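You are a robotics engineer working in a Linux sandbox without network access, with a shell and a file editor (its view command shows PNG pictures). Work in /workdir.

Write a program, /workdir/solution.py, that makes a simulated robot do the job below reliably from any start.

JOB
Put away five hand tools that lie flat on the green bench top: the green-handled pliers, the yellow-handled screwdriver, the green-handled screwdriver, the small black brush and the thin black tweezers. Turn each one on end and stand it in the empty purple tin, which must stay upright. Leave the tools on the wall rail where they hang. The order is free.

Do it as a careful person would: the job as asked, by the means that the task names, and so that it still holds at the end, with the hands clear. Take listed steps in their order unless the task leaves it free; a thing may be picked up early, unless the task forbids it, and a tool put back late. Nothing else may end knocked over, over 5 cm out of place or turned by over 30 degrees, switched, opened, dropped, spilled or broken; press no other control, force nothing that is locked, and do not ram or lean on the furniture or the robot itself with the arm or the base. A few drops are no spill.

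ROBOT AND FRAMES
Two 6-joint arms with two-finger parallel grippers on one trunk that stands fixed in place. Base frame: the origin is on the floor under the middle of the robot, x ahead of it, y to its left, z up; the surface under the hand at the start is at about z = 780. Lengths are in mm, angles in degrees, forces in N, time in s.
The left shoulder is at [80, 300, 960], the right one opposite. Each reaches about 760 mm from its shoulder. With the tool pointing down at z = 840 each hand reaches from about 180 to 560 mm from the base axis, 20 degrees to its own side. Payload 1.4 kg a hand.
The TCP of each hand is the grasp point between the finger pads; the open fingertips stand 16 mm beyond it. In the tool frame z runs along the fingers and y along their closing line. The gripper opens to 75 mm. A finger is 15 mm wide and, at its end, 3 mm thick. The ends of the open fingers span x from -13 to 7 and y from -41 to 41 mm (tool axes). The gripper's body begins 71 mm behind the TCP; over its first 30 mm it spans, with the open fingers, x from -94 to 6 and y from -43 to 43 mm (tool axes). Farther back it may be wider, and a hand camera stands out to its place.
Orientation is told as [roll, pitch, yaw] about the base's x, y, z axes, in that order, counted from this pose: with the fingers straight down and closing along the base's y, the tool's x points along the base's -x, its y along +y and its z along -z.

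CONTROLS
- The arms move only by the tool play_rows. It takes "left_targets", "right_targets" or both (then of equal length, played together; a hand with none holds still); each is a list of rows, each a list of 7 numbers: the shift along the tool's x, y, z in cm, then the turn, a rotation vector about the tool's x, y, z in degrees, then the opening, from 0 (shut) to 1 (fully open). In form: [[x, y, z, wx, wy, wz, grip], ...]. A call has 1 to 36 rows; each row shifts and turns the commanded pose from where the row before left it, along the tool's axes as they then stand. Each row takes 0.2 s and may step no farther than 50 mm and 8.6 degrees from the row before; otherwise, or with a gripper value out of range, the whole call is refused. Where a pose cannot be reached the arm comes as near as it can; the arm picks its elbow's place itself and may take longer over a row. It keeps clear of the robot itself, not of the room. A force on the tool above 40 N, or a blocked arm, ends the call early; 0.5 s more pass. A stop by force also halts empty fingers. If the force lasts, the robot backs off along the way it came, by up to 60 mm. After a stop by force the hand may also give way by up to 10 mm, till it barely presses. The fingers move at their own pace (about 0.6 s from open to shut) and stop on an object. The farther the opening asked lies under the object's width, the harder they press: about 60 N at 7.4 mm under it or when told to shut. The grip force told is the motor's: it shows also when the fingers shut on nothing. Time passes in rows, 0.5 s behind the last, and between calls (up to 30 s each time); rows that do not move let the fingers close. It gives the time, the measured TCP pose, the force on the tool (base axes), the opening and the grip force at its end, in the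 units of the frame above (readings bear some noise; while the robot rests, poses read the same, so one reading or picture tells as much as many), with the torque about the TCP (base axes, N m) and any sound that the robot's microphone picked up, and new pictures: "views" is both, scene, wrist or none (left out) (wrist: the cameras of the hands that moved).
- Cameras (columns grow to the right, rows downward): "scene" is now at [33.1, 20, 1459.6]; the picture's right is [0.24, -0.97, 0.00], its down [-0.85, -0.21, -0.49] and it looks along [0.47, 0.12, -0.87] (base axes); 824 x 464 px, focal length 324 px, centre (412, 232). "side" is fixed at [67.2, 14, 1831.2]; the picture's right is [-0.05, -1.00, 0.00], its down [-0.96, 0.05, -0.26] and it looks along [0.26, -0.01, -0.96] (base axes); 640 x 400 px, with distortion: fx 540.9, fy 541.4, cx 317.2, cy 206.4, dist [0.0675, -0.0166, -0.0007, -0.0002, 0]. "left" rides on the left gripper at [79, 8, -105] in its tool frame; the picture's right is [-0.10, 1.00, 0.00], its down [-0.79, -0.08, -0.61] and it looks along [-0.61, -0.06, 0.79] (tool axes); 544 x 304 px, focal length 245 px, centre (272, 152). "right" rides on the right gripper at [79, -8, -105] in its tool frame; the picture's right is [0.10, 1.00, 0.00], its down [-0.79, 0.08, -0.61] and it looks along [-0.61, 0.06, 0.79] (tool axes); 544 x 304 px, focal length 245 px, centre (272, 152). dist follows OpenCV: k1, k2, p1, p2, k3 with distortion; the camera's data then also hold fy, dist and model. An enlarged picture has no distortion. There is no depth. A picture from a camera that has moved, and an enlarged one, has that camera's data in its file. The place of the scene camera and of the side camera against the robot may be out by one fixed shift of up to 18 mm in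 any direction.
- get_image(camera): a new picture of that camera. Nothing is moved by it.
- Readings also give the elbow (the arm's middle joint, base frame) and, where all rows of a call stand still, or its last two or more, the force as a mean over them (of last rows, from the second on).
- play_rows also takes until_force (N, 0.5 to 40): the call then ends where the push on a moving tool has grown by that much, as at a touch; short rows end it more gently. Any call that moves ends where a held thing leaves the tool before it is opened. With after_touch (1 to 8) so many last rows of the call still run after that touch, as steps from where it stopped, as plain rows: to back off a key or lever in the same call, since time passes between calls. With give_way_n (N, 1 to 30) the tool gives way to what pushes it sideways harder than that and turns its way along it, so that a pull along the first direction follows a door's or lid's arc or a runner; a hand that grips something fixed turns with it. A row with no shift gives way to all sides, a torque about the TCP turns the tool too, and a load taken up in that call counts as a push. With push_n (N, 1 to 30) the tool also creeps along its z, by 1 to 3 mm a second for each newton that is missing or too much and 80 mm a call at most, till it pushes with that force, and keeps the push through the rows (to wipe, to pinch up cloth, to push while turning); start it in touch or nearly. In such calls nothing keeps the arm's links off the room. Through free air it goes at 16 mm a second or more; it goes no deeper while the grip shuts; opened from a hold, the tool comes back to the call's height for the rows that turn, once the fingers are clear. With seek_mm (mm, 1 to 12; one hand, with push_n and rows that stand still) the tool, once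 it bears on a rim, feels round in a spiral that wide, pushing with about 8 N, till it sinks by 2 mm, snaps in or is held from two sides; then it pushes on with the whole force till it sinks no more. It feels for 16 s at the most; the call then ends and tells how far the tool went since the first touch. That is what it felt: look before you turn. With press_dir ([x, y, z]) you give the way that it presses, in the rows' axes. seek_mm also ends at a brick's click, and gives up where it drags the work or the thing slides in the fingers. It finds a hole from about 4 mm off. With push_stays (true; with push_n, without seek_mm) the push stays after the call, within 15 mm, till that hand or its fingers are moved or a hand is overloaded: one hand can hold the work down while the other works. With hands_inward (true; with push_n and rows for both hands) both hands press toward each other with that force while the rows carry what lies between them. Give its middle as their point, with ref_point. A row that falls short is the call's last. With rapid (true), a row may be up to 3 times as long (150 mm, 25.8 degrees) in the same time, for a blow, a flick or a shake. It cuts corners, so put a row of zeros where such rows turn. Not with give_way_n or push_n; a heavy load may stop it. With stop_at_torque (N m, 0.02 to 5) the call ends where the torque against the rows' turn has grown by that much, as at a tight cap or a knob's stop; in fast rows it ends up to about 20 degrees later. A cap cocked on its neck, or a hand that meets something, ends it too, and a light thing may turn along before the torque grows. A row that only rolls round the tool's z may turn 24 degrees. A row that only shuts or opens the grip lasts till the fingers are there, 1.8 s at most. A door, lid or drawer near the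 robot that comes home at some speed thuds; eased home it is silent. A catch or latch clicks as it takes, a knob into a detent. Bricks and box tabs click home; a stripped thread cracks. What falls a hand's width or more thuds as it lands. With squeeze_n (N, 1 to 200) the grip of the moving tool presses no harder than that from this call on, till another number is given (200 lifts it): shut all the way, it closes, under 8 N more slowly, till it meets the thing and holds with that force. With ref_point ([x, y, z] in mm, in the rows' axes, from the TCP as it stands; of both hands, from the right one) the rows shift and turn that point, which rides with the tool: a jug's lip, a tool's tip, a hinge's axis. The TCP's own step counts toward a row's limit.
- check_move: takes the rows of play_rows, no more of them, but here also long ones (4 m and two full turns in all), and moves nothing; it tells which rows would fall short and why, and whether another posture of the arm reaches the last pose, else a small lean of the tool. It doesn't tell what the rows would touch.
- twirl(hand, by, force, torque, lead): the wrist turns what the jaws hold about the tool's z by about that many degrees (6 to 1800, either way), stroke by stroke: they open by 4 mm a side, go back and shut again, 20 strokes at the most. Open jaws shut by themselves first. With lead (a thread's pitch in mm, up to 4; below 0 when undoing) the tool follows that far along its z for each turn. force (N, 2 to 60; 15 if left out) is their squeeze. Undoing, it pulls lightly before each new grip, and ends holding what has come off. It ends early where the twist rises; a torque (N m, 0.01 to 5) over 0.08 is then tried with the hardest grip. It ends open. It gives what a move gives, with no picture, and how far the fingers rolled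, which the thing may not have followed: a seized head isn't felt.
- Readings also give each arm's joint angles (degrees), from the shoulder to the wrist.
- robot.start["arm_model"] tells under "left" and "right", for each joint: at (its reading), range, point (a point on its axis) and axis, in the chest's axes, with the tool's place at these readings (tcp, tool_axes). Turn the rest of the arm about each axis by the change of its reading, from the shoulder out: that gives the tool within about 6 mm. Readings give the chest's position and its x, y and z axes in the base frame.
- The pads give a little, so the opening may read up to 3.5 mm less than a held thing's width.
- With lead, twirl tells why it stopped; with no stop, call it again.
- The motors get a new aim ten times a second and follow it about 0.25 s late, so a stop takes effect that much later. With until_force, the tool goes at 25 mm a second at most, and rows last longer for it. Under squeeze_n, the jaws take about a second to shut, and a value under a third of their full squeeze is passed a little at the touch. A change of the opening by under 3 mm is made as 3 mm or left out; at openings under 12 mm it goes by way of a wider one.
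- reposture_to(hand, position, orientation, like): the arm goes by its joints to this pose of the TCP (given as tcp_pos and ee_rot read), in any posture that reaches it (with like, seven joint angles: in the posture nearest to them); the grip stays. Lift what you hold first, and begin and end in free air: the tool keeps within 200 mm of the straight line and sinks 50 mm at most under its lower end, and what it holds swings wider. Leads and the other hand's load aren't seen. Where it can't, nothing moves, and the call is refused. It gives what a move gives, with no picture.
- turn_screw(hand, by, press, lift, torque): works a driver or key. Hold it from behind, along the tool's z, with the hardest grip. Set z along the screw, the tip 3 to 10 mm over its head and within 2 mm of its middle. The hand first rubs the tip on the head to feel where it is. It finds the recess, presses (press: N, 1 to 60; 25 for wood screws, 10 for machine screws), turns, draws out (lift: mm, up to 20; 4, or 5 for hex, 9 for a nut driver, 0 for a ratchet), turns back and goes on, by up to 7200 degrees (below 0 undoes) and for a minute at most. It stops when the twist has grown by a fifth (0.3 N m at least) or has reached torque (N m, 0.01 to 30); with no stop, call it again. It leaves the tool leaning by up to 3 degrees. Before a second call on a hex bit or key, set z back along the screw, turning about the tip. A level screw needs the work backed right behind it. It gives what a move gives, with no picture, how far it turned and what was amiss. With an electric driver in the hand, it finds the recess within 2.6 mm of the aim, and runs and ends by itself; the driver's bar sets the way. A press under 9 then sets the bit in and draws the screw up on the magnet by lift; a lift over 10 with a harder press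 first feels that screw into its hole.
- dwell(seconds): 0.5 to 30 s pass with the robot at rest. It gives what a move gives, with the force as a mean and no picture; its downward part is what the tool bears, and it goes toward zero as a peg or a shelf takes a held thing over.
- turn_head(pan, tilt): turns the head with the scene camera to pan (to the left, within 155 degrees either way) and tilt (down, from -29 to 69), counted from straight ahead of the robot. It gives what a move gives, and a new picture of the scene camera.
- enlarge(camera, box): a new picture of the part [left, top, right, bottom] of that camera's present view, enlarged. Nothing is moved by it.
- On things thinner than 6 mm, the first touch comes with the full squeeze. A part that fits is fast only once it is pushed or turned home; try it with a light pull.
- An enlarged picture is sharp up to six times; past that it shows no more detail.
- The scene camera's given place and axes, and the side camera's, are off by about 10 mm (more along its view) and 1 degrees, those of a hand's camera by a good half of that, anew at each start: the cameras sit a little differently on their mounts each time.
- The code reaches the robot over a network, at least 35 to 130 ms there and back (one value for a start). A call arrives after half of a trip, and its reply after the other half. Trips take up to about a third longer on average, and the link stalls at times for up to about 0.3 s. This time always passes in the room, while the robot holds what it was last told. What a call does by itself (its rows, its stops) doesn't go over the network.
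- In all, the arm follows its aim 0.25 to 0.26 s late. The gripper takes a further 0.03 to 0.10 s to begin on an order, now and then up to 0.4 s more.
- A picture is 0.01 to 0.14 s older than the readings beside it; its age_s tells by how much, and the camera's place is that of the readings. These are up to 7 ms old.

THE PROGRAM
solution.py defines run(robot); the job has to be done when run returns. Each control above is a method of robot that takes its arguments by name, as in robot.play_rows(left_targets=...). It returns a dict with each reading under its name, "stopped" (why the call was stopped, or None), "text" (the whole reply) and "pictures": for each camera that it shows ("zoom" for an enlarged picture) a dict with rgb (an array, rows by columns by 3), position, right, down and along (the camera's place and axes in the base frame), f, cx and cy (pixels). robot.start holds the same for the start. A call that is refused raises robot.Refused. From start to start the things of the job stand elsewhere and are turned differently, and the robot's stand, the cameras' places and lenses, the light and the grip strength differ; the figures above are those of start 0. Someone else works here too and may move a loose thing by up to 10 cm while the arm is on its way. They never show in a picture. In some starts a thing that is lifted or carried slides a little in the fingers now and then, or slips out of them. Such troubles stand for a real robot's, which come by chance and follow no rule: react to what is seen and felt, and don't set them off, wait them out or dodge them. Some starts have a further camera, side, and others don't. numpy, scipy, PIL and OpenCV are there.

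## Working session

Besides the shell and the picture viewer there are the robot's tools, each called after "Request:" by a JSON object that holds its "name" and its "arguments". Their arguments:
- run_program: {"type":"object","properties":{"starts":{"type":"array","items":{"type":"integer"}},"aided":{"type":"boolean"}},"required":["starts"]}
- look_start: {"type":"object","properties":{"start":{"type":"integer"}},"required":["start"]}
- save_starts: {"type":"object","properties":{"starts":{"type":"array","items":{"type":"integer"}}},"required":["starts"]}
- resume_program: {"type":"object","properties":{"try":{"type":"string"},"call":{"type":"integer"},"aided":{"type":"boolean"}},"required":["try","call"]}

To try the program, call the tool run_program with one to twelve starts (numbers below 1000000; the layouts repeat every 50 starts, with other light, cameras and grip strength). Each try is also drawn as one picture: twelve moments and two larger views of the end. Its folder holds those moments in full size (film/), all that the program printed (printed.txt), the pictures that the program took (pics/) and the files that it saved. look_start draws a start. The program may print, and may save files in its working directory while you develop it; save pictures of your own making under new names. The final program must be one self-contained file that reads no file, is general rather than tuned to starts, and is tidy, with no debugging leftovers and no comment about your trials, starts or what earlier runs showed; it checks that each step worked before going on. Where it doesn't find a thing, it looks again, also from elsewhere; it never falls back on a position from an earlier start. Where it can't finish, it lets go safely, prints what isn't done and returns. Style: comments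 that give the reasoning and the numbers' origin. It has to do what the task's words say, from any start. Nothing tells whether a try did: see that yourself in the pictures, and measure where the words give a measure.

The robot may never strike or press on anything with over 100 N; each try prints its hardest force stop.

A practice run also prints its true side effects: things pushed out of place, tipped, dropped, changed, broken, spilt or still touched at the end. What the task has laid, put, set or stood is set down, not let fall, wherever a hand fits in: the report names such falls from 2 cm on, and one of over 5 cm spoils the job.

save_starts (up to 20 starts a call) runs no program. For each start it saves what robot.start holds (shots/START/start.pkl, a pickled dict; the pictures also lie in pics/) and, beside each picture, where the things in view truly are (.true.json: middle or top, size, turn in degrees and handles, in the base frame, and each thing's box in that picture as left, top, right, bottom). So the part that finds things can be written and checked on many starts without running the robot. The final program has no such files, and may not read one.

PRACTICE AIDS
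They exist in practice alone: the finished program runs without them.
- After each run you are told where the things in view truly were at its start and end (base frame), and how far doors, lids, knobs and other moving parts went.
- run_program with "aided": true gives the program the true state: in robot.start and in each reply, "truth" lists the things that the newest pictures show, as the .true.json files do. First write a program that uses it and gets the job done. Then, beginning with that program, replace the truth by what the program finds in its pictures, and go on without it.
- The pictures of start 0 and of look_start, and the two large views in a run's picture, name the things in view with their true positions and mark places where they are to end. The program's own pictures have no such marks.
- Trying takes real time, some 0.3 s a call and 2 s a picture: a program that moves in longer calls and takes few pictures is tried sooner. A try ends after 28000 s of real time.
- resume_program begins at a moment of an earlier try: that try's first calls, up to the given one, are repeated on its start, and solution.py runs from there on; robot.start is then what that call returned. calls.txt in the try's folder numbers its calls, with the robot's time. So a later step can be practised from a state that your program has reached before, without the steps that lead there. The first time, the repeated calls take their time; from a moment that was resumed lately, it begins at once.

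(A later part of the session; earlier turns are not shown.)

Request:
{"name": "run_program", "arguments": {"starts": [0,7,8]}}

```text
start 0: the program ran to its end; ended at 499 s after 280 calls; force stops 0; side effects: none; picture: runs/007_start0/film.png
truly, at the start (base frame, mm): flat pliers middle [392.0, -237.0, 785.0], turned -180.0 degrees; tool tin middle [441.0, -70.0, 837.0], turned -137.0 degrees; anti-static brush middle [295.0, -48.0, 786.0], turned 94.0 degrees; cross-head screwdriver middle [350.0, -74.0, 789.0], turned -180.0 degrees; cross-head screwdriver middle [330.0, -254.0, 789.0], turned -180.0 degrees; tweezers middle [537.0, 221.0, 784.0], turned -45.0 degrees; supply board middle [330.0, 300.0, 789.0], turned -100.0 degrees; splicer battery middle [480.0, 350.0, 826.0], turned -90.0 degrees; flat pliers moving half middle [363.0, -248.0, 785.0], turned to 0.0 degrees (shut 0.0, open 25.0); hot air hose middle [472.0, -360.0, 795.0]; foam swab middle [414.0, 198.0, 784.0], turned -80.0 degrees; label tape middle [530.0, -320.0, 789.0], turned 180.0 degrees; tweezers sprung leg middle [541.0, 225.0, 784.0], turned to -0.0 degrees (shut 0.0, open 4.0); hot air wand middle [585.0, -202.0, 834.0], turned 20.0 degrees; cooling fan module middle [380.0, 475.0, 794.0], turned -150.0 degrees; cooling fan rotor middle [390.0, 480.0, 796.0], turned to -0.0 degrees (shut 0.0, open 360.0)
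truly, at the end (base frame, mm): flat pliers middle [452.0, -129.0, 854.0], turned 146.0 degrees; tool tin middle [432.0, -135.0, 837.0], turned -138.0 degrees; anti-static brush middle [420.0, -122.0, 852.0], turned 48.0 degrees; cross-head screwdriver middle [438.0, -131.0, 860.0], turned 116.0 degrees; cross-head screwdriver middle [410.0, -130.0, 859.0], turned 169.0 degrees; tweezers middle [441.0, -133.0, 838.0], turned 113.0 degrees; microscope power key middle [550.0, 591.0, 1009.0], slid to -0.0 (shut 0.0, open 3.0); spare driver chuck middle [261.0, -545.0, 808.0], turned to -0.0 degrees (shut 0.0, open 360.0); spare driver trigger middle [335.0, -596.0, 808.0], slid to -0.0 (shut 0.0, open 6.0); spare cordless driver middle [348.0, -606.0, 808.0], turned 177.0 degrees; spare driver direction slider middle [395.0, -521.0, 808.0], slid to 0.0 (shut 0.0, open 14.0); black test probe middle [280.0, 604.0, 785.0], turned -90.0 degrees; red test probe middle [250.0, 604.0, 785.0], turned -90.0 degrees; cooling fan rotor middle [390.0, 480.0, 796.0], turned to -0.0 degrees (shut 0.0, open 360.0); cooling fan module middle [380.0, 475.0, 794.0], turned -150.0 degrees; rubber foot middle [250.0, -735.0, 789.0], turned -80.0 degrees
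truly, parts that move: flat pliers moving half turns from 0 (shut) to 25 (open) degrees: 0 at the start, 0 to 0 on the way, 0 at the end; tweezers sprung leg turns from 0 (shut) to 4 (open) degrees: -0 at the start, -0 to 4.3 on the way, -0 at the end; cooling fan rotor turns from 0 (shut) to 360 (open) degrees: -0 at the start, -0 to -0 on the way, -0 at the end; spare driver direction slider slides from 0 (shut) to 14 (open) mm: 0 at the start, 0 to 0 on the way, 0 at the end; hot air station heat dial turns from 0 (shut) to 120 (open) degrees: 0 at the start, 0 to 0 on the way, 0 at the end; hot air station air dial turns from 0 (shut) to 90 (open) degrees: 0 at the start, 0 to 0 on the way, 0 at the end; spare driver chuck turns from 0 (shut) to 360 (open) degrees: -0 at the start, -0 to -0 on the way, -0 at the end; microscope power key slides from 0 (shut) to 3 (open) mm: -0 at the start, -0 to -0 on the way, -0 at the end
pliR lay pliR ok tweL lay tweL ok bruR ok greR lay greR ok yelR ok | t 499 calls 280 cpu 42

start 7: the program ran to its end; ended at 760 s after 448 calls; force stops 0; side effects: none; picture: runs/007_start7/film.png
truly, at the start (base frame, mm): flat pliers middle [492.0, -237.0, 785.0], turned -180.0 degrees; tool tin middle [573.0, 39.0, 837.0], turned -171.0 degrees; anti-static brush middle [354.0, -58.0, 786.0], turned 41.0 degrees; cross-head screwdriver middle [450.0, -74.0, 789.0], turned -180.0 degrees; cross-head screwdriver middle [430.0, -254.0, 789.0], turned -180.0 degrees; tweezers middle [669.0, 266.0, 784.0], turned 107.0 degrees; supply board middle [430.0, 300.0, 789.0], turned -100.0 degrees; flat pliers moving half middle [463.0, -248.0, 785.0], turned to 0.0 degrees (shut 0.0, open 25.0); foam swab middle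 [514.0, 198.0, 784.0], turned -80.0 degrees; suspect fuse middle [371.0, 135.0, 785.0], turned -70.0 degrees; splicer battery middle [580.0, 350.0, 826.0], turned -90.0 degrees; hot air hose middle [572.0, -360.0, 795.0]; cooling fan module middle [480.0, 475.0, 794.0], turned -150.0 degrees; cooling fan rotor middle [490.0, 480.0, 796.0], turned to -0.0 degrees (shut 0.0, open 360.0); label tape middle [630.0, -320.0, 789.0], turned 180.0 degrees; spare driver direction slider middle [495.0, -521.0, 808.0], slid to 0.0 (shut 0.0, open 14.0)
truly, at the end (base frame, mm): flat pliers middle [588.0, 48.0, 853.0], turned 145.0 degrees; tool tin middle [572.0, 40.0, 837.0], turned -170.0 degrees; anti-static brush middle [578.0, 38.0, 853.0], turned 150.0 degrees; cross-head screwdriver middle [460.0, -58.0, 788.0], turned -60.0 degrees; cross-head screwdriver middle [564.0, 44.0, 858.0], turned 157.0 degrees; tweezers middle [579.0, 32.0, 842.0], turned -50.0 degrees; spare driver chuck middle [361.0, -545.0, 808.0], turned to -0.0 degrees (shut 0.0, open 360.0); red test probe middle [350.0, 604.0, 785.0], turned -90.0 degrees; black test probe middle [380.0, 604.0, 785.0], turned -90.0 degrees; spare driver trigger middle [435.0, -596.0, 808.0], slid to -0.0 (shut 0.0, open 6.0); spare cordless driver middle [448.0, -606.0, 808.0], turned 177.0 degrees; rubber foot middle [350.0, -735.0, 789.0], turned -80.0 degrees; spare driver direction slider middle [495.0, -521.0, 808.0], slid to 0.0 (shut 0.0, open 14.0); rubber foot middle [355.0, -761.0, 789.0], turned -80.0 degrees; cooling fan rotor middle [490.0, 480.0, 796.0], turned to -0.0 degrees (shut 0.0, open 360.0); cooling fan module middle [480.0, 475.0, 794.0], turned -150.0 degrees
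truly, parts that move: flat pliers moving half turns from 0 (shut) to 25 (open) degrees: 0 at the start, 0 to 0.7 on the way, 0.7 at the end; cooling fan rotor turns from 0 (shut) to 360 (open) degrees: -0 at the start, -0 to -0 on the way, -0 at the end; spare driver direction slider slides from 0 (shut) to 14 (open) mm: 0 at the start, 0 to 0 on the way, 0 at the end; spare driver chuck turns from 0 (shut) to 360 (open) degrees: -0 at the start, -0 to -0 on the way, -0 at the end; spare driver trigger slides from 0 (shut) to 6 (open) mm: -0 at the start, -0 to -0 on the way, -0 at the end; microscope power key slides from 0 (shut) to 3 (open) mm: -0 at the start, -0 to -0 on the way, -0 at the end; tweezers sprung leg turns from 0 (shut) to 4 (open) degrees: -0 at the start, -0 to 4.2 on the way, -0 at the end; hot air station power switch turns from -7 (shut) to 7 (open) degrees: -7 at the start, -7 to -7 on the way, -7 at the end
Looking again: the left arm did not get there: out of reach.
Looking again: the tweezers does not go down to the tin's floor.
Looking again: the brush is not where it was.
Looking again: the brush is not where it was.
Looking again: the brush is not where it was.
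Looking again: the green-handled screwdriver does not go down to the tin's floor.
Looking again: the fingers did not reach the bench: stopped in row 2 (right hand): the force on the tool changed by as much as was asked; the commanded pose now lies on the row's line, as far along as the tool got.
Looking again: the fingers did not reach the bench: stopped in row 1 (left hand): the force on the tool changed by as much as was asked; the commanded pose now lies on the row's line, as far along as the tool got.
Looking again: the green-handled screwdriver is not where it was.
Looking again: the green-handled screwdriver is not where it was.
Looking again: the fingers did not reach the bench: stopped in row 2 (left hand): the force on the tool changed by as much as was asked; the commanded pose now lies on the row's line, as far along as the tool got.
Not done: green-handled screwdriver not in the tin.
Not done: yellow-handled screwdriver not in the tin.
pliR ok tweL T:the fingers did not reach the bench: stopped in row 2 (left  T:the left arm did not get there: out of reach tweL lay tweL T:the tweezers does not go down to the tin's floor lay tweL ok bruL T:the brush is not where it was bruL T:the brush is not where it was bruR T:the brush is not where it was bruL ok greR T:the green-handled screwdriver does not go down to the tin's  lay greR ok yelR T:the fingers did not reach the bench: stopped in row 2 (right yelL lay yelL T:the fingers did not reach the bench: stopped in row 1 (left  greR T:the green-handled screwdriver is not where it was greR T:the green-handled screwdriver is not where it was yelL T:the fingers did not reach the bench: stopped in row 2 (left  | t 760 calls 448 cpu 68

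start 8: the program ran to its end; ended at 652 s after 402 calls; force stops 0; side effects: none; picture: runs/007_start8/film.png
truly, at the start (base frame, mm): flat pliers middle [442.0, -237.0, 785.0], turned -180.0 degrees; tool tin middle [588.0, 38.0, 837.0], turned -78.0 degrees; anti-static brush middle [465.0, -57.0, 786.0], turned 91.0 degrees; cross-head screwdriver middle [400.0, -74.0, 789.0], turned -180.0 degrees; cross-head screwdriver middle [380.0, -254.0, 789.0], turned -180.0 degrees; tweezers middle [558.0, 264.0, 784.0], turned 5.0 degrees; supply board middle [380.0, 300.0, 789.0], turned -100.0 degrees; flat pliers moving half middle [413.0, -248.0, 785.0], turned to 0.0 degrees (shut 0.0, open 25.0); splicer battery middle [530.0, 350.0, 826.0], turned -90.0 degrees; hot air hose middle [522.0, -360.0, 795.0]; foam swab middle [464.0, 198.0, 784.0], turned -80.0 degrees; tweezers sprung leg middle [558.0, 270.0, 784.0], turned to -0.0 degrees (shut 0.0, open 4.0); cooling fan module middle [430.0, 475.0, 794.0], turned -150.0 degrees; cooling fan rotor middle [440.0, 480.0, 796.0], turned to -0.0 degrees (shut 0.0, open 360.0); suspect fuse middle [321.0, 135.0, 785.0], turned -70.0 degrees; label tape middle [580.0, -320.0, 789.0], turned 180.0 degrees
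truly, at the end (base frame, mm): flat pliers middle [605.0, 48.0, 854.0], turned 145.0 degrees; tool tin middle [588.0, 38.0, 837.0], turned -78.0 degrees; anti-static brush middle [457.0, 20.0, 786.0], turned 90.0 degrees; cross-head screwdriver middle [592.0, 35.0, 857.0], turned -170.0 degrees; cross-head screwdriver middle [575.0, 51.0, 859.0], turned -149.0 degrees; tweezers middle [599.0, 28.0, 842.0], turned -22.0 degrees; spare driver chuck middle [311.0, -545.0, 808.0], turned to -0.0 degrees (shut 0.0, open 360.0); spare driver trigger middle [385.0, -596.0, 808.0], slid to -0.0 (shut 0.0, open 6.0); spare cordless driver middle [398.0, -606.0, 808.0], turned 177.0 degrees; red test probe middle [300.0, 604.0, 785.0], turned -90.0 degrees; black test probe middle [330.0, 604.0, 785.0], turned -90.0 degrees; microscope power key middle [600.0, 591.0, 1009.0], slid to -0.0 (shut 0.0, open 3.0); spare driver direction slider middle [445.0, -521.0, 808.0], slid to 0.0 (shut 0.0, open 14.0); rubber foot middle [300.0, -735.0, 789.0], turned -80.0 degrees; rubber foot middle [305.0, -761.0, 789.0], turned -80.0 degrees; cooling fan rotor middle [440.0, 480.0, 796.0], turned to -0.0 degrees (shut 0.0, open 360.0)
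truly, parts that move: flat pliers moving half turns from 0 (shut) to 25 (open) degrees: 0 at the start, 0 to 0 on the way, 0 at the end; tweezers sprung leg turns from 0 (shut) to 4 (open) degrees: -0 at the start, -0 to 4.3 on the way, -0 at the end; cooling fan rotor turns from 0 (shut) to 360 (open) degrees: -0 at the start, -0 to -0 on the way, -0 at the end; spare driver direction slider slides from 0 (shut) to 14 (open) mm: 0 at the start, 0 to 0 on the way, 0 at the end; spare driver chuck turns from 0 (shut) to 360 (open) degrees: -0 at the start, -0 to -0 on the way, -0 at the end; hot air station power switch turns from -7 (shut) to 7 (open) degrees: -7 at the start, -7 to -7 on the way, -7 at the end; spare driver trigger slides from 0 (shut) to 6 (open) mm: -0 at the start, -0 to -0 on the way, -0 at the end; microscope power key slides from 0 (shut) to 3 (open) mm: -0 at the start, -0 to -0 on the way, -0 at the end
Looking again: the tweezers is not where it was.
Looking again: the brush does not go down to the tin's floor.
Looking again: the brush is not where it was.
Looking again: the brush does not go down to the tin's floor.
Looking again: the fingers did not reach the bench: stopped in row 2 (left hand): the force on the tool changed by as much as was asked; the commanded pose now lies on the row's line, as far along as the tool got.
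Looking again: the green-handled screwdriver does not go down to the tin's floor.
Not done: brush not in the tin.
pliR ok tweL lay tweL T:the tweezers is not where it was tweL ok bruR T:the brush does not go down to the tin's floor lay bruR T:the brush is not where it was bruL T:the brush does not go down to the tin's floor lay bruL T:the fingers did not reach the bench: stopped in row 2 (left  greR T:the green-handled screwdriver does not go down to the tin's  lay greR ok yelR ok | t 652 calls 402 cpu 44
```

```bash
cd /workdir; ls; ls runs | tail -20; wc -l src/*.py
```

```text
__pycache__
build.sh
dev
pics
runs
shots
solution.py
src
start0
v
002_start0
003_start0
003_start1
003_start2
004_start0
005_start0
005_start15
005_start4
005_start5
005_start7
005_start8
006_start8
007_start0
007_start7
007_start8
  254 src/p1_base.py
  199 src/p2_calib.py
  213 src/p3_things.py
  259 src/p4_plan.py
  110 src/p5_arm.py
  356 src/p6_job.py
 1391 total
```

```bash
cd /workdir; cat src/p1*.py src/p2*.py
```

```text
"""Stand five hand tools in the purple tin.

The arms' readings are out by millimetres and degrees, so the program first
matches the hand cameras against the head camera's map of the bench and fits a
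model of those errors.  Then, tool by tool, it finds the tool, takes it near
one end, turns it upright, looks how it hangs in the fingers, lowers it to the
floor of the tin and lets it lean on the far rim, so that the near side stays
free for the next one.  Lengths are in mm, angles in degrees, forces in N.
"""
import itertools
from functools import cache, cached_property

import cv2
import numpy as np
from scipy import ndimage

BENCH = 780.0                       # height of the bench top, as the job gives it
NEAR, FAR, SIDE = 160, 800, 480     # the part of the bench that the hands can get at
TIN_RADIUS, TIN_BORE = 40.0, 36.0   # the tin's outside and inside, measured in pictures
RIM, FLOOR = BENCH + 115, BENCH + 3
X, Y, Z = np.eye(3)
DOWNWARD = np.diag([-1.0, 1.0, -1.0])   # tool axes at roll = pitch = yaw = 0


class Trouble(Exception):
    """A step did not work; the caller looks again and tries anew."""


# ---------------------------------------------------------------- geometry

def unit(v):
    return v / np.linalg.norm(v)


def turn(vector):
    """Rotation matrix of a rotation vector in degrees."""
    return cv2.Rodrigues(np.radians(np.asarray(vector, float)))[0]


def rotation_vector(matrix):
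    return np.degrees(cv2.Rodrigues(np.ascontiguousarray(matrix))[0].ravel())


def cross(u, v):
    return np.array([u[1] * v[2] - u[2] * v[1], u[2] * v[0] - u[0] * v[2], u[0] * v[1] - u[1] * v[0]])


def angle_about(axis, u, v):
    """The turn about a unit axis that takes u towards v."""
    return np.degrees(np.arctan2(axis @ cross(u, v), u @ v - (axis @ u) * (axis @ v)))


def frame(axes=np.eye(3), origin=(0, 0, 0)):
    pose = np.eye(4)
    pose[:3, :3], pose[:3, 3] = axes, origin
    return pose


def nudge(x):
    """Pose of a shift x[:3] and a rotation vector x[3:]."""
    return frame(turn(x[3:]), x[:3])


def shifted(pose, by):
    return frame(pose[:3, :3], pose[:3, 3] + by)


def carry(pose, points):
    return np.asarray(points, float) @ pose[:3, :3].T + pose[:3, 3]


def disc(radius):
    return cv2.getStructuringElement(cv2.MORPH_ELLIPSE, (2 * radius + 1,) * 2)


def grow(mask, radius):
    """Dilates a mask, or erodes it for a radius below zero."""
    change = cv2.dilate if radius > 0 else cv2.erode
    return change(mask.astype(np.uint8), disc(abs(radius))) > 0


def blur(image, sigma):
    return cv2.GaussianBlur(image.astype(np.float32), (0, 0), sigma)


def climb(score, x, steps, halvings=4):
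    """Pattern search for the top of score; rows of steps are the directions."""
    x, steps = np.array(x, float), np.array(steps, float)
    best = score(x)
    for _ in range(halvings):
        for _ in range(12):
            before = best
            for step in (*steps, *-steps):
                trial = score(x + step)
                if trial > best:
                    best, x = trial, x + step
            if best == before:
                break
        steps = steps / 2
    return x, best


# ---------------------------------------------------------------- the arm's joints

class Chain:
    """Kinematics of one arm, from the axes that robot.start tells."""

    def __init__(self, start, side):
        model = start["arm_model"][side]
        chest = frame(np.array(start["chest axes"]).T, start["chest position"])
        self.real = [i for i, (low, high) in enumerate(model["range"]) if high > low]
        self.zero = np.array(model["at"])[self.real]
        self.low, self.high = np.array(model["range"])[self.real].T
        self.points = carry(chest, model["point"])[self.real]
        self.axes = np.array([unit(chest[:3, :3] @ model["axis"][i]) for i in self.real])
        self.home = chest @ frame(turn(rotation_vector(np.array(model["tool_axes"]).T)), model["tcp"])
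        # The last two axes meet at right angles; that point is the wrist.
        self.wrist = self.points[4] + self.axes[4] * (self.axes[4] @ (self.points[5] - self.points[4]))

    def links(self, q):
        """How far each link is carried from its place at the start."""
        moves, move = [], np.eye(4)
        for point, axis, angle in zip(self.points, self.axes, q - self.zero):
            rotation = turn(axis * angle)
            move = move @ frame(rotation, point - rotation @ point)
            moves.append(move)
        return moves

    def forward(self, q):
        return self.links(q)[-1] @ self.home

    def skeleton(self, q):
        """Shoulder, elbow, the forearm's end and the two ends of the wrist's motor."""
        moves = self.links(q)
        return np.vstack([carry(moves[i], self.points[i]) for i in (1, 2, 3)]
                         + [carry(moves[3], self.wrist + np.outer((-50, 50), self.axes[4]))])

    def inverse(self, pose):
        """Joint angles for a pose, elbow up, or None if it is too far away.

        The wrist lies in the plane of the three parallel axes, which gives the
        base joint; the roll axis then gives the wrist's yaw and pitch, and what
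        is left is a triangle of upper arm and forearm."""
        base, pitch, yaw, roll = self.axes[[0, 1, 4, 5]]
        foot, shoulder, elbow, knuckle = self.points[:4]
        move = pose @ np.linalg.inv(self.home)
        wrist = carry(move, self.wrist)
        swing = angle_about(base, self.wrist - foot, wrist - foot)
        back = turn(-swing * base)
        wrist, rest = foot + back @ (wrist - foot), back @ move[:3, :3]
        aim, level = rest @ roll, unit(roll - pitch * (roll @ pitch))
        across = np.clip(aim @ pitch, -1, 1)
        yawed = across * pitch + np.sqrt(1 - across ** 2) * level
        sway, tilt = angle_about(yaw, roll, yawed), angle_about(pitch, yawed, aim)
        spin = angle_about(roll, yaw, turn(-sway * yaw) @ turn(-tilt * pitch) @ rest @ yaw)
        reach = wrist - turn(tilt * pitch) @ (self.wrist - knuckle) - shoulder
        upper, fore = elbow - shoulder, knuckle - elbow
        cosine = (reach @ reach - upper @ upper - fore @ fore) / (2 * np.sqrt((upper @ upper) * (fore @ fore)))
        if abs(cosine) >= 1:
            return None
        bent = angle_about(pitch, upper, fore)
        bend = np.copysign(np.degrees(np.arccos(cosine)), bent) - bent
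        lift = angle_about(pitch, upper + turn(bend * pitch) @ fore, reach)
        return self.zero + [swing, lift, bend, (tilt - lift - bend + 180) % 360 - 180, sway, spin]

    def loads(self, q):
        """The hand's weight on each joint, as a lever in metres."""
        moves = self.links(q)
        weight = carry(moves[-1] @ self.home, (-40, 0, -90))    # middle of the gripper's body
        return np.array([cross(weight - carry(m, p), -Z) @ (m[:3, :3] @ a)
                         for m, p, a in zip(moves, self.points, self.axes)]) / 1000


# ---------------------------------------------------------------- pictures

class View:
    """One picture with its camera.  pose is the best known place of that camera."""

    def __init__(self, picture):
        self.rgb = picture["rgb"]
        # The given centre counts from the picture's corner, OpenCV from the first pixel's middle.
        self.lens = np.array([[picture["f"], 0, picture["cx"] - 0.5],
                              [0, picture.get("fy", picture["f"]), picture["cy"] - 0.5], [0, 0, 1]])
        if "dist" in picture:
            self.rgb = cv2.undistort(self.rgb, self.lens, np.array(picture["dist"], float))
        axes = np.column_stack([picture["right"], picture["down"], picture["along"]])
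        self.read = self.pose = frame(turn(rotation_vector(axes)), picture["position"])
        self.shape = self.rgb.shape[:2]
        self.open = np.ones(self.shape, bool)       # pixels that the robot itself does not hide

    def project(self, points, pose=None):
        pose = self.pose if pose is None else pose
        rays = (np.asarray(points, float) - pose[:3, 3]) @ pose[:3, :3] @ self.lens.T
        return rays[..., :2] / np.maximum(rays[..., 2:], 1.0)

    def on_bench(self, pixels, pose=None):
        pose = self.pose if pose is None else pose
        rays = np.column_stack([pixels, np.ones(len(pixels))]) @ np.linalg.inv(self.lens).T @ pose[:3, :3].T
        return pose[:3, 3] + rays * ((BENCH - pose[2, 3]) / rays[:, 2])[:, None]

    def plan(self, image, height=BENCH, cell=1):
        """An image of this camera laid on a level plane; rows run along x, columns along y."""
        corner = np.array([NEAR, -SIDE, height]) - self.pose[:3, 3]
        warp = self.lens @ self.pose[:3, :3].T @ np.column_stack([cell * Y, cell * X, corner])
        rows, columns = (FAR - NEAR) // cell, 2 * SIDE // cell
        laid = cv2.warpPerspective(image.astype(np.float32), warp, (columns, rows),
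                                   flags=cv2.INTER_LINEAR | cv2.WARP_INVERSE_MAP)
        laid[np.add.outer(warp[2, 1] * np.arange(rows), warp[2, 0] * np.arange(columns)) < 1 - warp[2, 2]] = 0
        return laid

    def sample(self, mask, points):
        """A mask's values behind points; False outside the picture."""
        u, v = np.rint(self.project(points)).astype(int).T
        inside = (u >= 0) & (v >= 0) & (u < self.shape[1]) & (v < self.shape[0])
        return inside & mask[v * inside, u * inside]

    def draw(self, solids):
        """Mask of convex solids, each given by its corners."""
        mask = np.zeros(self.shape, np.uint8)
        for corners in solids:
            cv2.fillConvexPoly(mask, cv2.convexHull(np.rint(self.project(corners)).astype(np.int32)), 1)
        return mask > 0

    @cached_property
    def colours(self):
        """Masks of colour classes.

        In logarithms of colour ratios the bench lies on a line, blue = 0.3 red,
        whatever the glare and shade; the green grips lie 0.3 off it.  Tint and
        brightness are counted from the bench's own, which takes out the cast."""
        log = np.log(blur(self.rgb, 0.7) + 6)
        light, red, blue = log[..., 1], log[..., 0] - log[..., 1], log[..., 2] - log[..., 1]
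        tint = blue - 0.3 * red
        mat = (red < -0.45) & (light > 4) & (tint > -0.25)
        if mat.sum() > 200:
            tint, light = tint - np.median(tint[mat]), light - np.median(light[mat])
        else:
            light = light - np.log(130)
        # The tweezers' leaves are thinner than the blur, so narrow dark valleys count as black too.
        black = (light < -0.85) | (cv2.morphologyEx(light, cv2.MORPH_BLACKHAT, disc(2)) > 0.4)
        greenish = (red < -0.3) & ~black
        grip = greenish & (tint < -0.14)
        yellow = ~greenish & (blue < -0.5) & (light > -0.1)
        purple = (red > 0.12) & (blue > 0.3)
        grey = ~(greenish | yellow | purple)
        return {"bench": greenish & ~grip, "green": grip, "yellow": yellow, "purple": purple, "grey": grey,
                "dark": grey & (light < -0.35), "dull": grey & (light < 0), "white": grey & (light > 0.15)}

    @cached_property
    def bare(self):
        """Bench, with the stains, crumbs and seams on it: marks under 7 mm are nothing to bump into."""
        distance = (self.pose[2, 3] - BENCH) / max(0.7, -self.pose[2, 2])
        radius = max(1, round(3.2 * self.lens[0, 0] / distance))
        return grow(grow(self.colours["bench"], radius), -radius)


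# ---------------------------------------------------------------- self-calibration

# Where the hand camera's sight grazes the rounded tips of the open fingers, in the tool frame.
FINGERTIPS = np.array([[4.3, -39.0, 14.0], [4.3, 39.0, 14.0]])


@cache
def hand_solids(opening):
    """Fingers, slide and camera as convex solids in the tool frame, from side views of the hand."""
    profile = ((16, -5, 3), (0, -18, 8), (-24, -42, 16), (-46, -72, 24), (-71, -94, 24))    # z, back edge, thickness
    solids = [[(x, side * (opening / 2 + y), z) for z, back, thick in pair for x in (back, 7) for y in (0, thick)]
              for side in (-1, 1) for pair in zip(profile, profile[1:])]
    boxes = [((-94, -60), (side * opening / 2, side * (opening / 2 + 24)), (-46, -71)) for side in (-1, 1)]
    boxes += [((-94, 7), (-46, 46), (-60, -90)), ((-76, -12), (-32, 32), (-90, -165)),
              ((66, 99), (-20, 20), (-105, -138))]
    return [np.array(s, float) for s in solids] + [np.array(list(itertools.product(*b)), float) for b in boxes]


def texture(view, fine):
    """Band-passed plan of a picture, and where it counts.

    The coarse one is ruled by the things on the bench.  The fine one keeps the
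    bench's own mottling and marks alone, since these truly lie in its plane."""
    usable = view.plan(view.open & view.bare if fine else view.open) > 0.99
    rows, columns = np.ogrid[NEAR:FAR, -SIDE:SIDE]
    x, y, z = view.pose[:3, 3]
    usable &= np.hypot(rows - x, columns - y) < 1.5 * (z - BENCH)       # no grazing sight
    usable = grow(usable, -4)
    light = np.log(view.plan(view.rgb[..., 1]) + 10) * usable
    sharp, soft = (blur(light, s) / (blur(usable, s) + 1e-4) for s in (1.3, 6))
    return np.tanh((sharp - soft) * usable / (0.03 if fine else 0.12)), usable


def match_patches(plan, usable, chart, search, stride, half=24):
    """Pairs of bench points: where patches of a plan lie, and where the chart has them."""
    padded = cv2.copyMakeBorder(chart, search, search, search, search, cv2.BORDER_CONSTANT)
    cover = cv2.blur(usable.astype(np.float32), (2 * half, 2 * half))
    pairs = []
    for i, j in itertools.product(range(half, plan.shape[0] - half, stride), range(half, plan.shape[1] - half, stride)):
        if cover[i, j] < 0.5:
            continue
        fit = cv2.matchTemplate(padded[i - half:i + half + 2 * search, j - half:j + half + 2 * search],
                                plan[i - half:i + half, j - half:j + half], cv2.TM_CCOEFF_NORMED)
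        _, top, _, (u, v) = cv2.minMaxLoc(fit)
        if 0.3 < top < 0.999 and min(u, v) > 0 and max(u, v) < 2 * search:
            di, dj = ((b - a) / (2 * (2 * top - a - b) + 1e-9)      # top of a parabola
                      for a, b in ((fit[v - 1, u], fit[v + 1, u]), (fit[v, u - 1], fit[v, u + 1])))
            pairs.append((i, j, i + v + di - search, j + u + dj - search))
    return np.array(pairs).reshape(-1, 4) + (NEAR, -SIDE, NEAR, -SIDE)


def slopes(function, x, columns):
    """Value and forward-difference Jacobian of a function, for the given columns."""
    value = function(x)
    jacobian = np.zeros((len(value), len(x)))
    for column in columns:
        ahead = x.copy()
        ahead[column] += 0.01
        jacobian[:, column] = (function(ahead) - value) / 0.01
    return value, jacobian


class Calibration:
    """Where the head camera, the hands and their cameras truly are.

    x holds the head camera's error (6), and for each arm the joints' offsets
    (6), the camera's error on its mount (6), the joints' sag under the hand's
    weight (6) and their play (6).  SPREAD is how large each may be, after the
    figures in the robot's description."""

    SPREAD = np.concatenate([[14] * 3, [1] * 3] + 2 * [[1.5] * 6, [5] * 3, [1.2] * 3, [1.5] * 6, [0.25] * 6])

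    def __init__(self, start):
        self.x = np.zeros(len(self.SPREAD))
        self.chains = {side: Chain(start, side) for side in ("left", "right")}
        self.blocks = {"left": slice(6, 30), "right": slice(30, 54)}
        self.mounts, self.sightings, self.tips = {}, [], {}
        self.tiles = self.charts = self.charted = None

    def error(self, side, loads, x=None):
        offset, _, sag, play = (self.x if x is None else x)[self.blocks[side]].reshape(4, 6)
        return offset + sag * loads + play * np.tanh(loads / 0.01)

    def hand(self, side, q):
        """True pose of the tool frame at joint readings q."""
        chain = self.chains[side]
        return chain.forward(q + self.error(side, chain.loads(q)))

    def joints(self, side, pose, margin=4):
        """Readings that put the tool frame at a pose, or None if there are none within the limits."""
        chain = self.chains[side]
        q = chain.inverse(pose)
        if q is None:
            return None
        q = q - self.error(side, chain.loads(q))
        return q if (q > chain.low + margin).all() and (q < chain.high - margin).all() else None

    def mount(self, side, x=None):
        return self.mounts[side] @ nudge((self.x if x is None else x)[self.blocks[side]][6:12])

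    def head(self, read, x=None):
        x = self.x if x is None else x
        return frame(turn(x[3:6]) @ read[:3, :3], read[:3, 3] + x[:3])

    def chart(self, tiles):
        """Joins the head camera's pictures to the two charts that hand pictures are matched with."""
        self.charted, self.charts = tiles[0], []
        for tile in tiles:
            tile.pose = self.head(tile.read)
        for fine in (False, True):
            plans = [texture(tile, fine) for tile in tiles]
            self.charts.append(sum(p for p, _ in plans) / np.maximum(1, sum(u.astype(np.float32) for _, u in plans)))
        self.chart_pose = self.charted.pose

    def register(self, view, rough):
        """Pixels of a hand picture, with the chart's points that they show; None if they do not agree."""
        first, x = view.pose, np.zeros(6)
        random = np.random.default_rng(0)
        spread = np.array([14, 14, 10, 4, 4, 4.0])

        def moved(x):
            return frame(turn(x[3:]) @ first[:3, :3], first[:3, 3] + x[:3])

        # Each stage: fine texture or not, search range, spacing of patches, tolerance.
        stages = ((False, 56, 24, 7.0), (False, 14, 22, 3.0))[0 if rough else 2:] + ((True, 9, 20, 1.5), (True, 4, 18, 1.2))
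        for fine, search, stride, tolerance in stages:
            view.pose = moved(x)
            pairs = match_patches(*texture(view, fine), self.charts[fine], search, stride)
            if len(pairs) < 8:
                view.pose = first
                return None
            pixels = view.project(np.column_stack([pairs[:, :2], np.full(len(pairs), BENCH)]))
            miss, jacobian = slopes(lambda x: (view.on_bench(pixels, moved(x))[:, :2] - pairs[:, 2:]).ravel(), x, range(6))
            prior = np.diag((tolerance / 2 / spread) ** 2)

            def solve(rows):
                part = jacobian[rows]
                step = -np.linalg.solve(part.T @ part + prior, part.T @ miss[rows] + prior @ x)
                return step, np.linalg.norm((miss + jacobian @ step).reshape(-1, 2), axis=1)

            trials = [solve((2 * random.choice(len(pairs), 3)[:, None] + (0, 1)).ravel()) for _ in range(120)]
            step, gaps = max(trials, key=lambda t: np.maximum(0, 1 - (t[1] / tolerance) ** 2).sum())
            for _ in range(3):
                step, gaps = solve(np.repeat(gaps < tolerance, 2))
            x = x + step
        view.pose = first
        good = np.flatnonzero(gaps < tolerance)
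        if len(good) < max(30, 0.45 * len(pairs)):
            return None
        good = good[::1 + len(good) // 60]
        points = np.column_stack([pairs[good, 2:], np.full(len(good), BENCH)])
        return pixels[good], self.charted.project(points, self.chart_pose)

    def learn(self, side, q, view, rough):
        """Takes in a hand picture; tells whether it could be matched."""
        match = self.register(view, rough)
        if match is not None:
            self.sightings.append((side, q, self.chains[side].loads(q), view, *match))
            self.fit()
        return match is not None

    def find_fingertips(self, side, views):
        """The fingers are what is never green while the bench passes behind them."""
        never = blur(np.mean([v.colours["bench"] | v.colours["green"] for v in views], axis=0) == 0, 0.6) > 0.5
        _, labels, sizes, _ = cv2.connectedComponentsWithStats(never.astype(np.uint8))
        rows, columns = np.nonzero(labels == 1 + sizes[1:, cv2.CC_STAT_AREA].argmax())
        tips = []
        for guess in views[0].project(FINGERTIPS, self.mounts[side]):
            near = np.hypot(columns - guess[0], rows - guess[1]) < 55
            if not near.any():
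                raise Trouble(f"the {side} hand's fingers were not made out")
            top = rows[near].min()
            tips.append((columns[near & (rows <= top + 1)].mean(), top - 0.5))
        self.tips[side] = (views[0], np.array(tips))
        self.fit()

    def fit(self):
        """Gauss-Newton on all matches so far, with the spreads as priors."""
        def sighting(x, side, q, loads, view, pixels, chart_pixels):
            camera = self.chains[side].forward(q + self.error(side, loads, x)) @ self.mount(side, x)
            points = self.charted.on_bench(chart_pixels, self.head(self.charted.read, x))
            # Neighbouring patches share their errors, so a picture counts as 12 points good to a pixel.
            return (view.project(points, camera) - pixels).ravel() * np.sqrt(12 / len(pixels))

        def fingertips(x, side, view, pixels):
            return (view.project(FINGERTIPS, self.mount(side, x)) - pixels).ravel() / 0.4

        terms = [(sighting, s) for s in self.sightings] + [(fingertips, (s, *t)) for s, t in self.tips.items()]
        for _ in range(3):
            normal, pull = np.diag(self.SPREAD ** -2.0), self.x / self.SPREAD ** 2
            for function, data in terms:
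                miss, jacobian = slopes(lambda x: function(x, *data), self.x, np.r_[:6, self.blocks[data[0]]])
                normal, pull = normal + jacobian.T @ jacobian, pull + jacobian.T @ miss
            step = np.linalg.solve(normal, pull)
            self.x = self.x - step
            if np.abs(step / self.SPREAD).max() < 0.15:
                break
```

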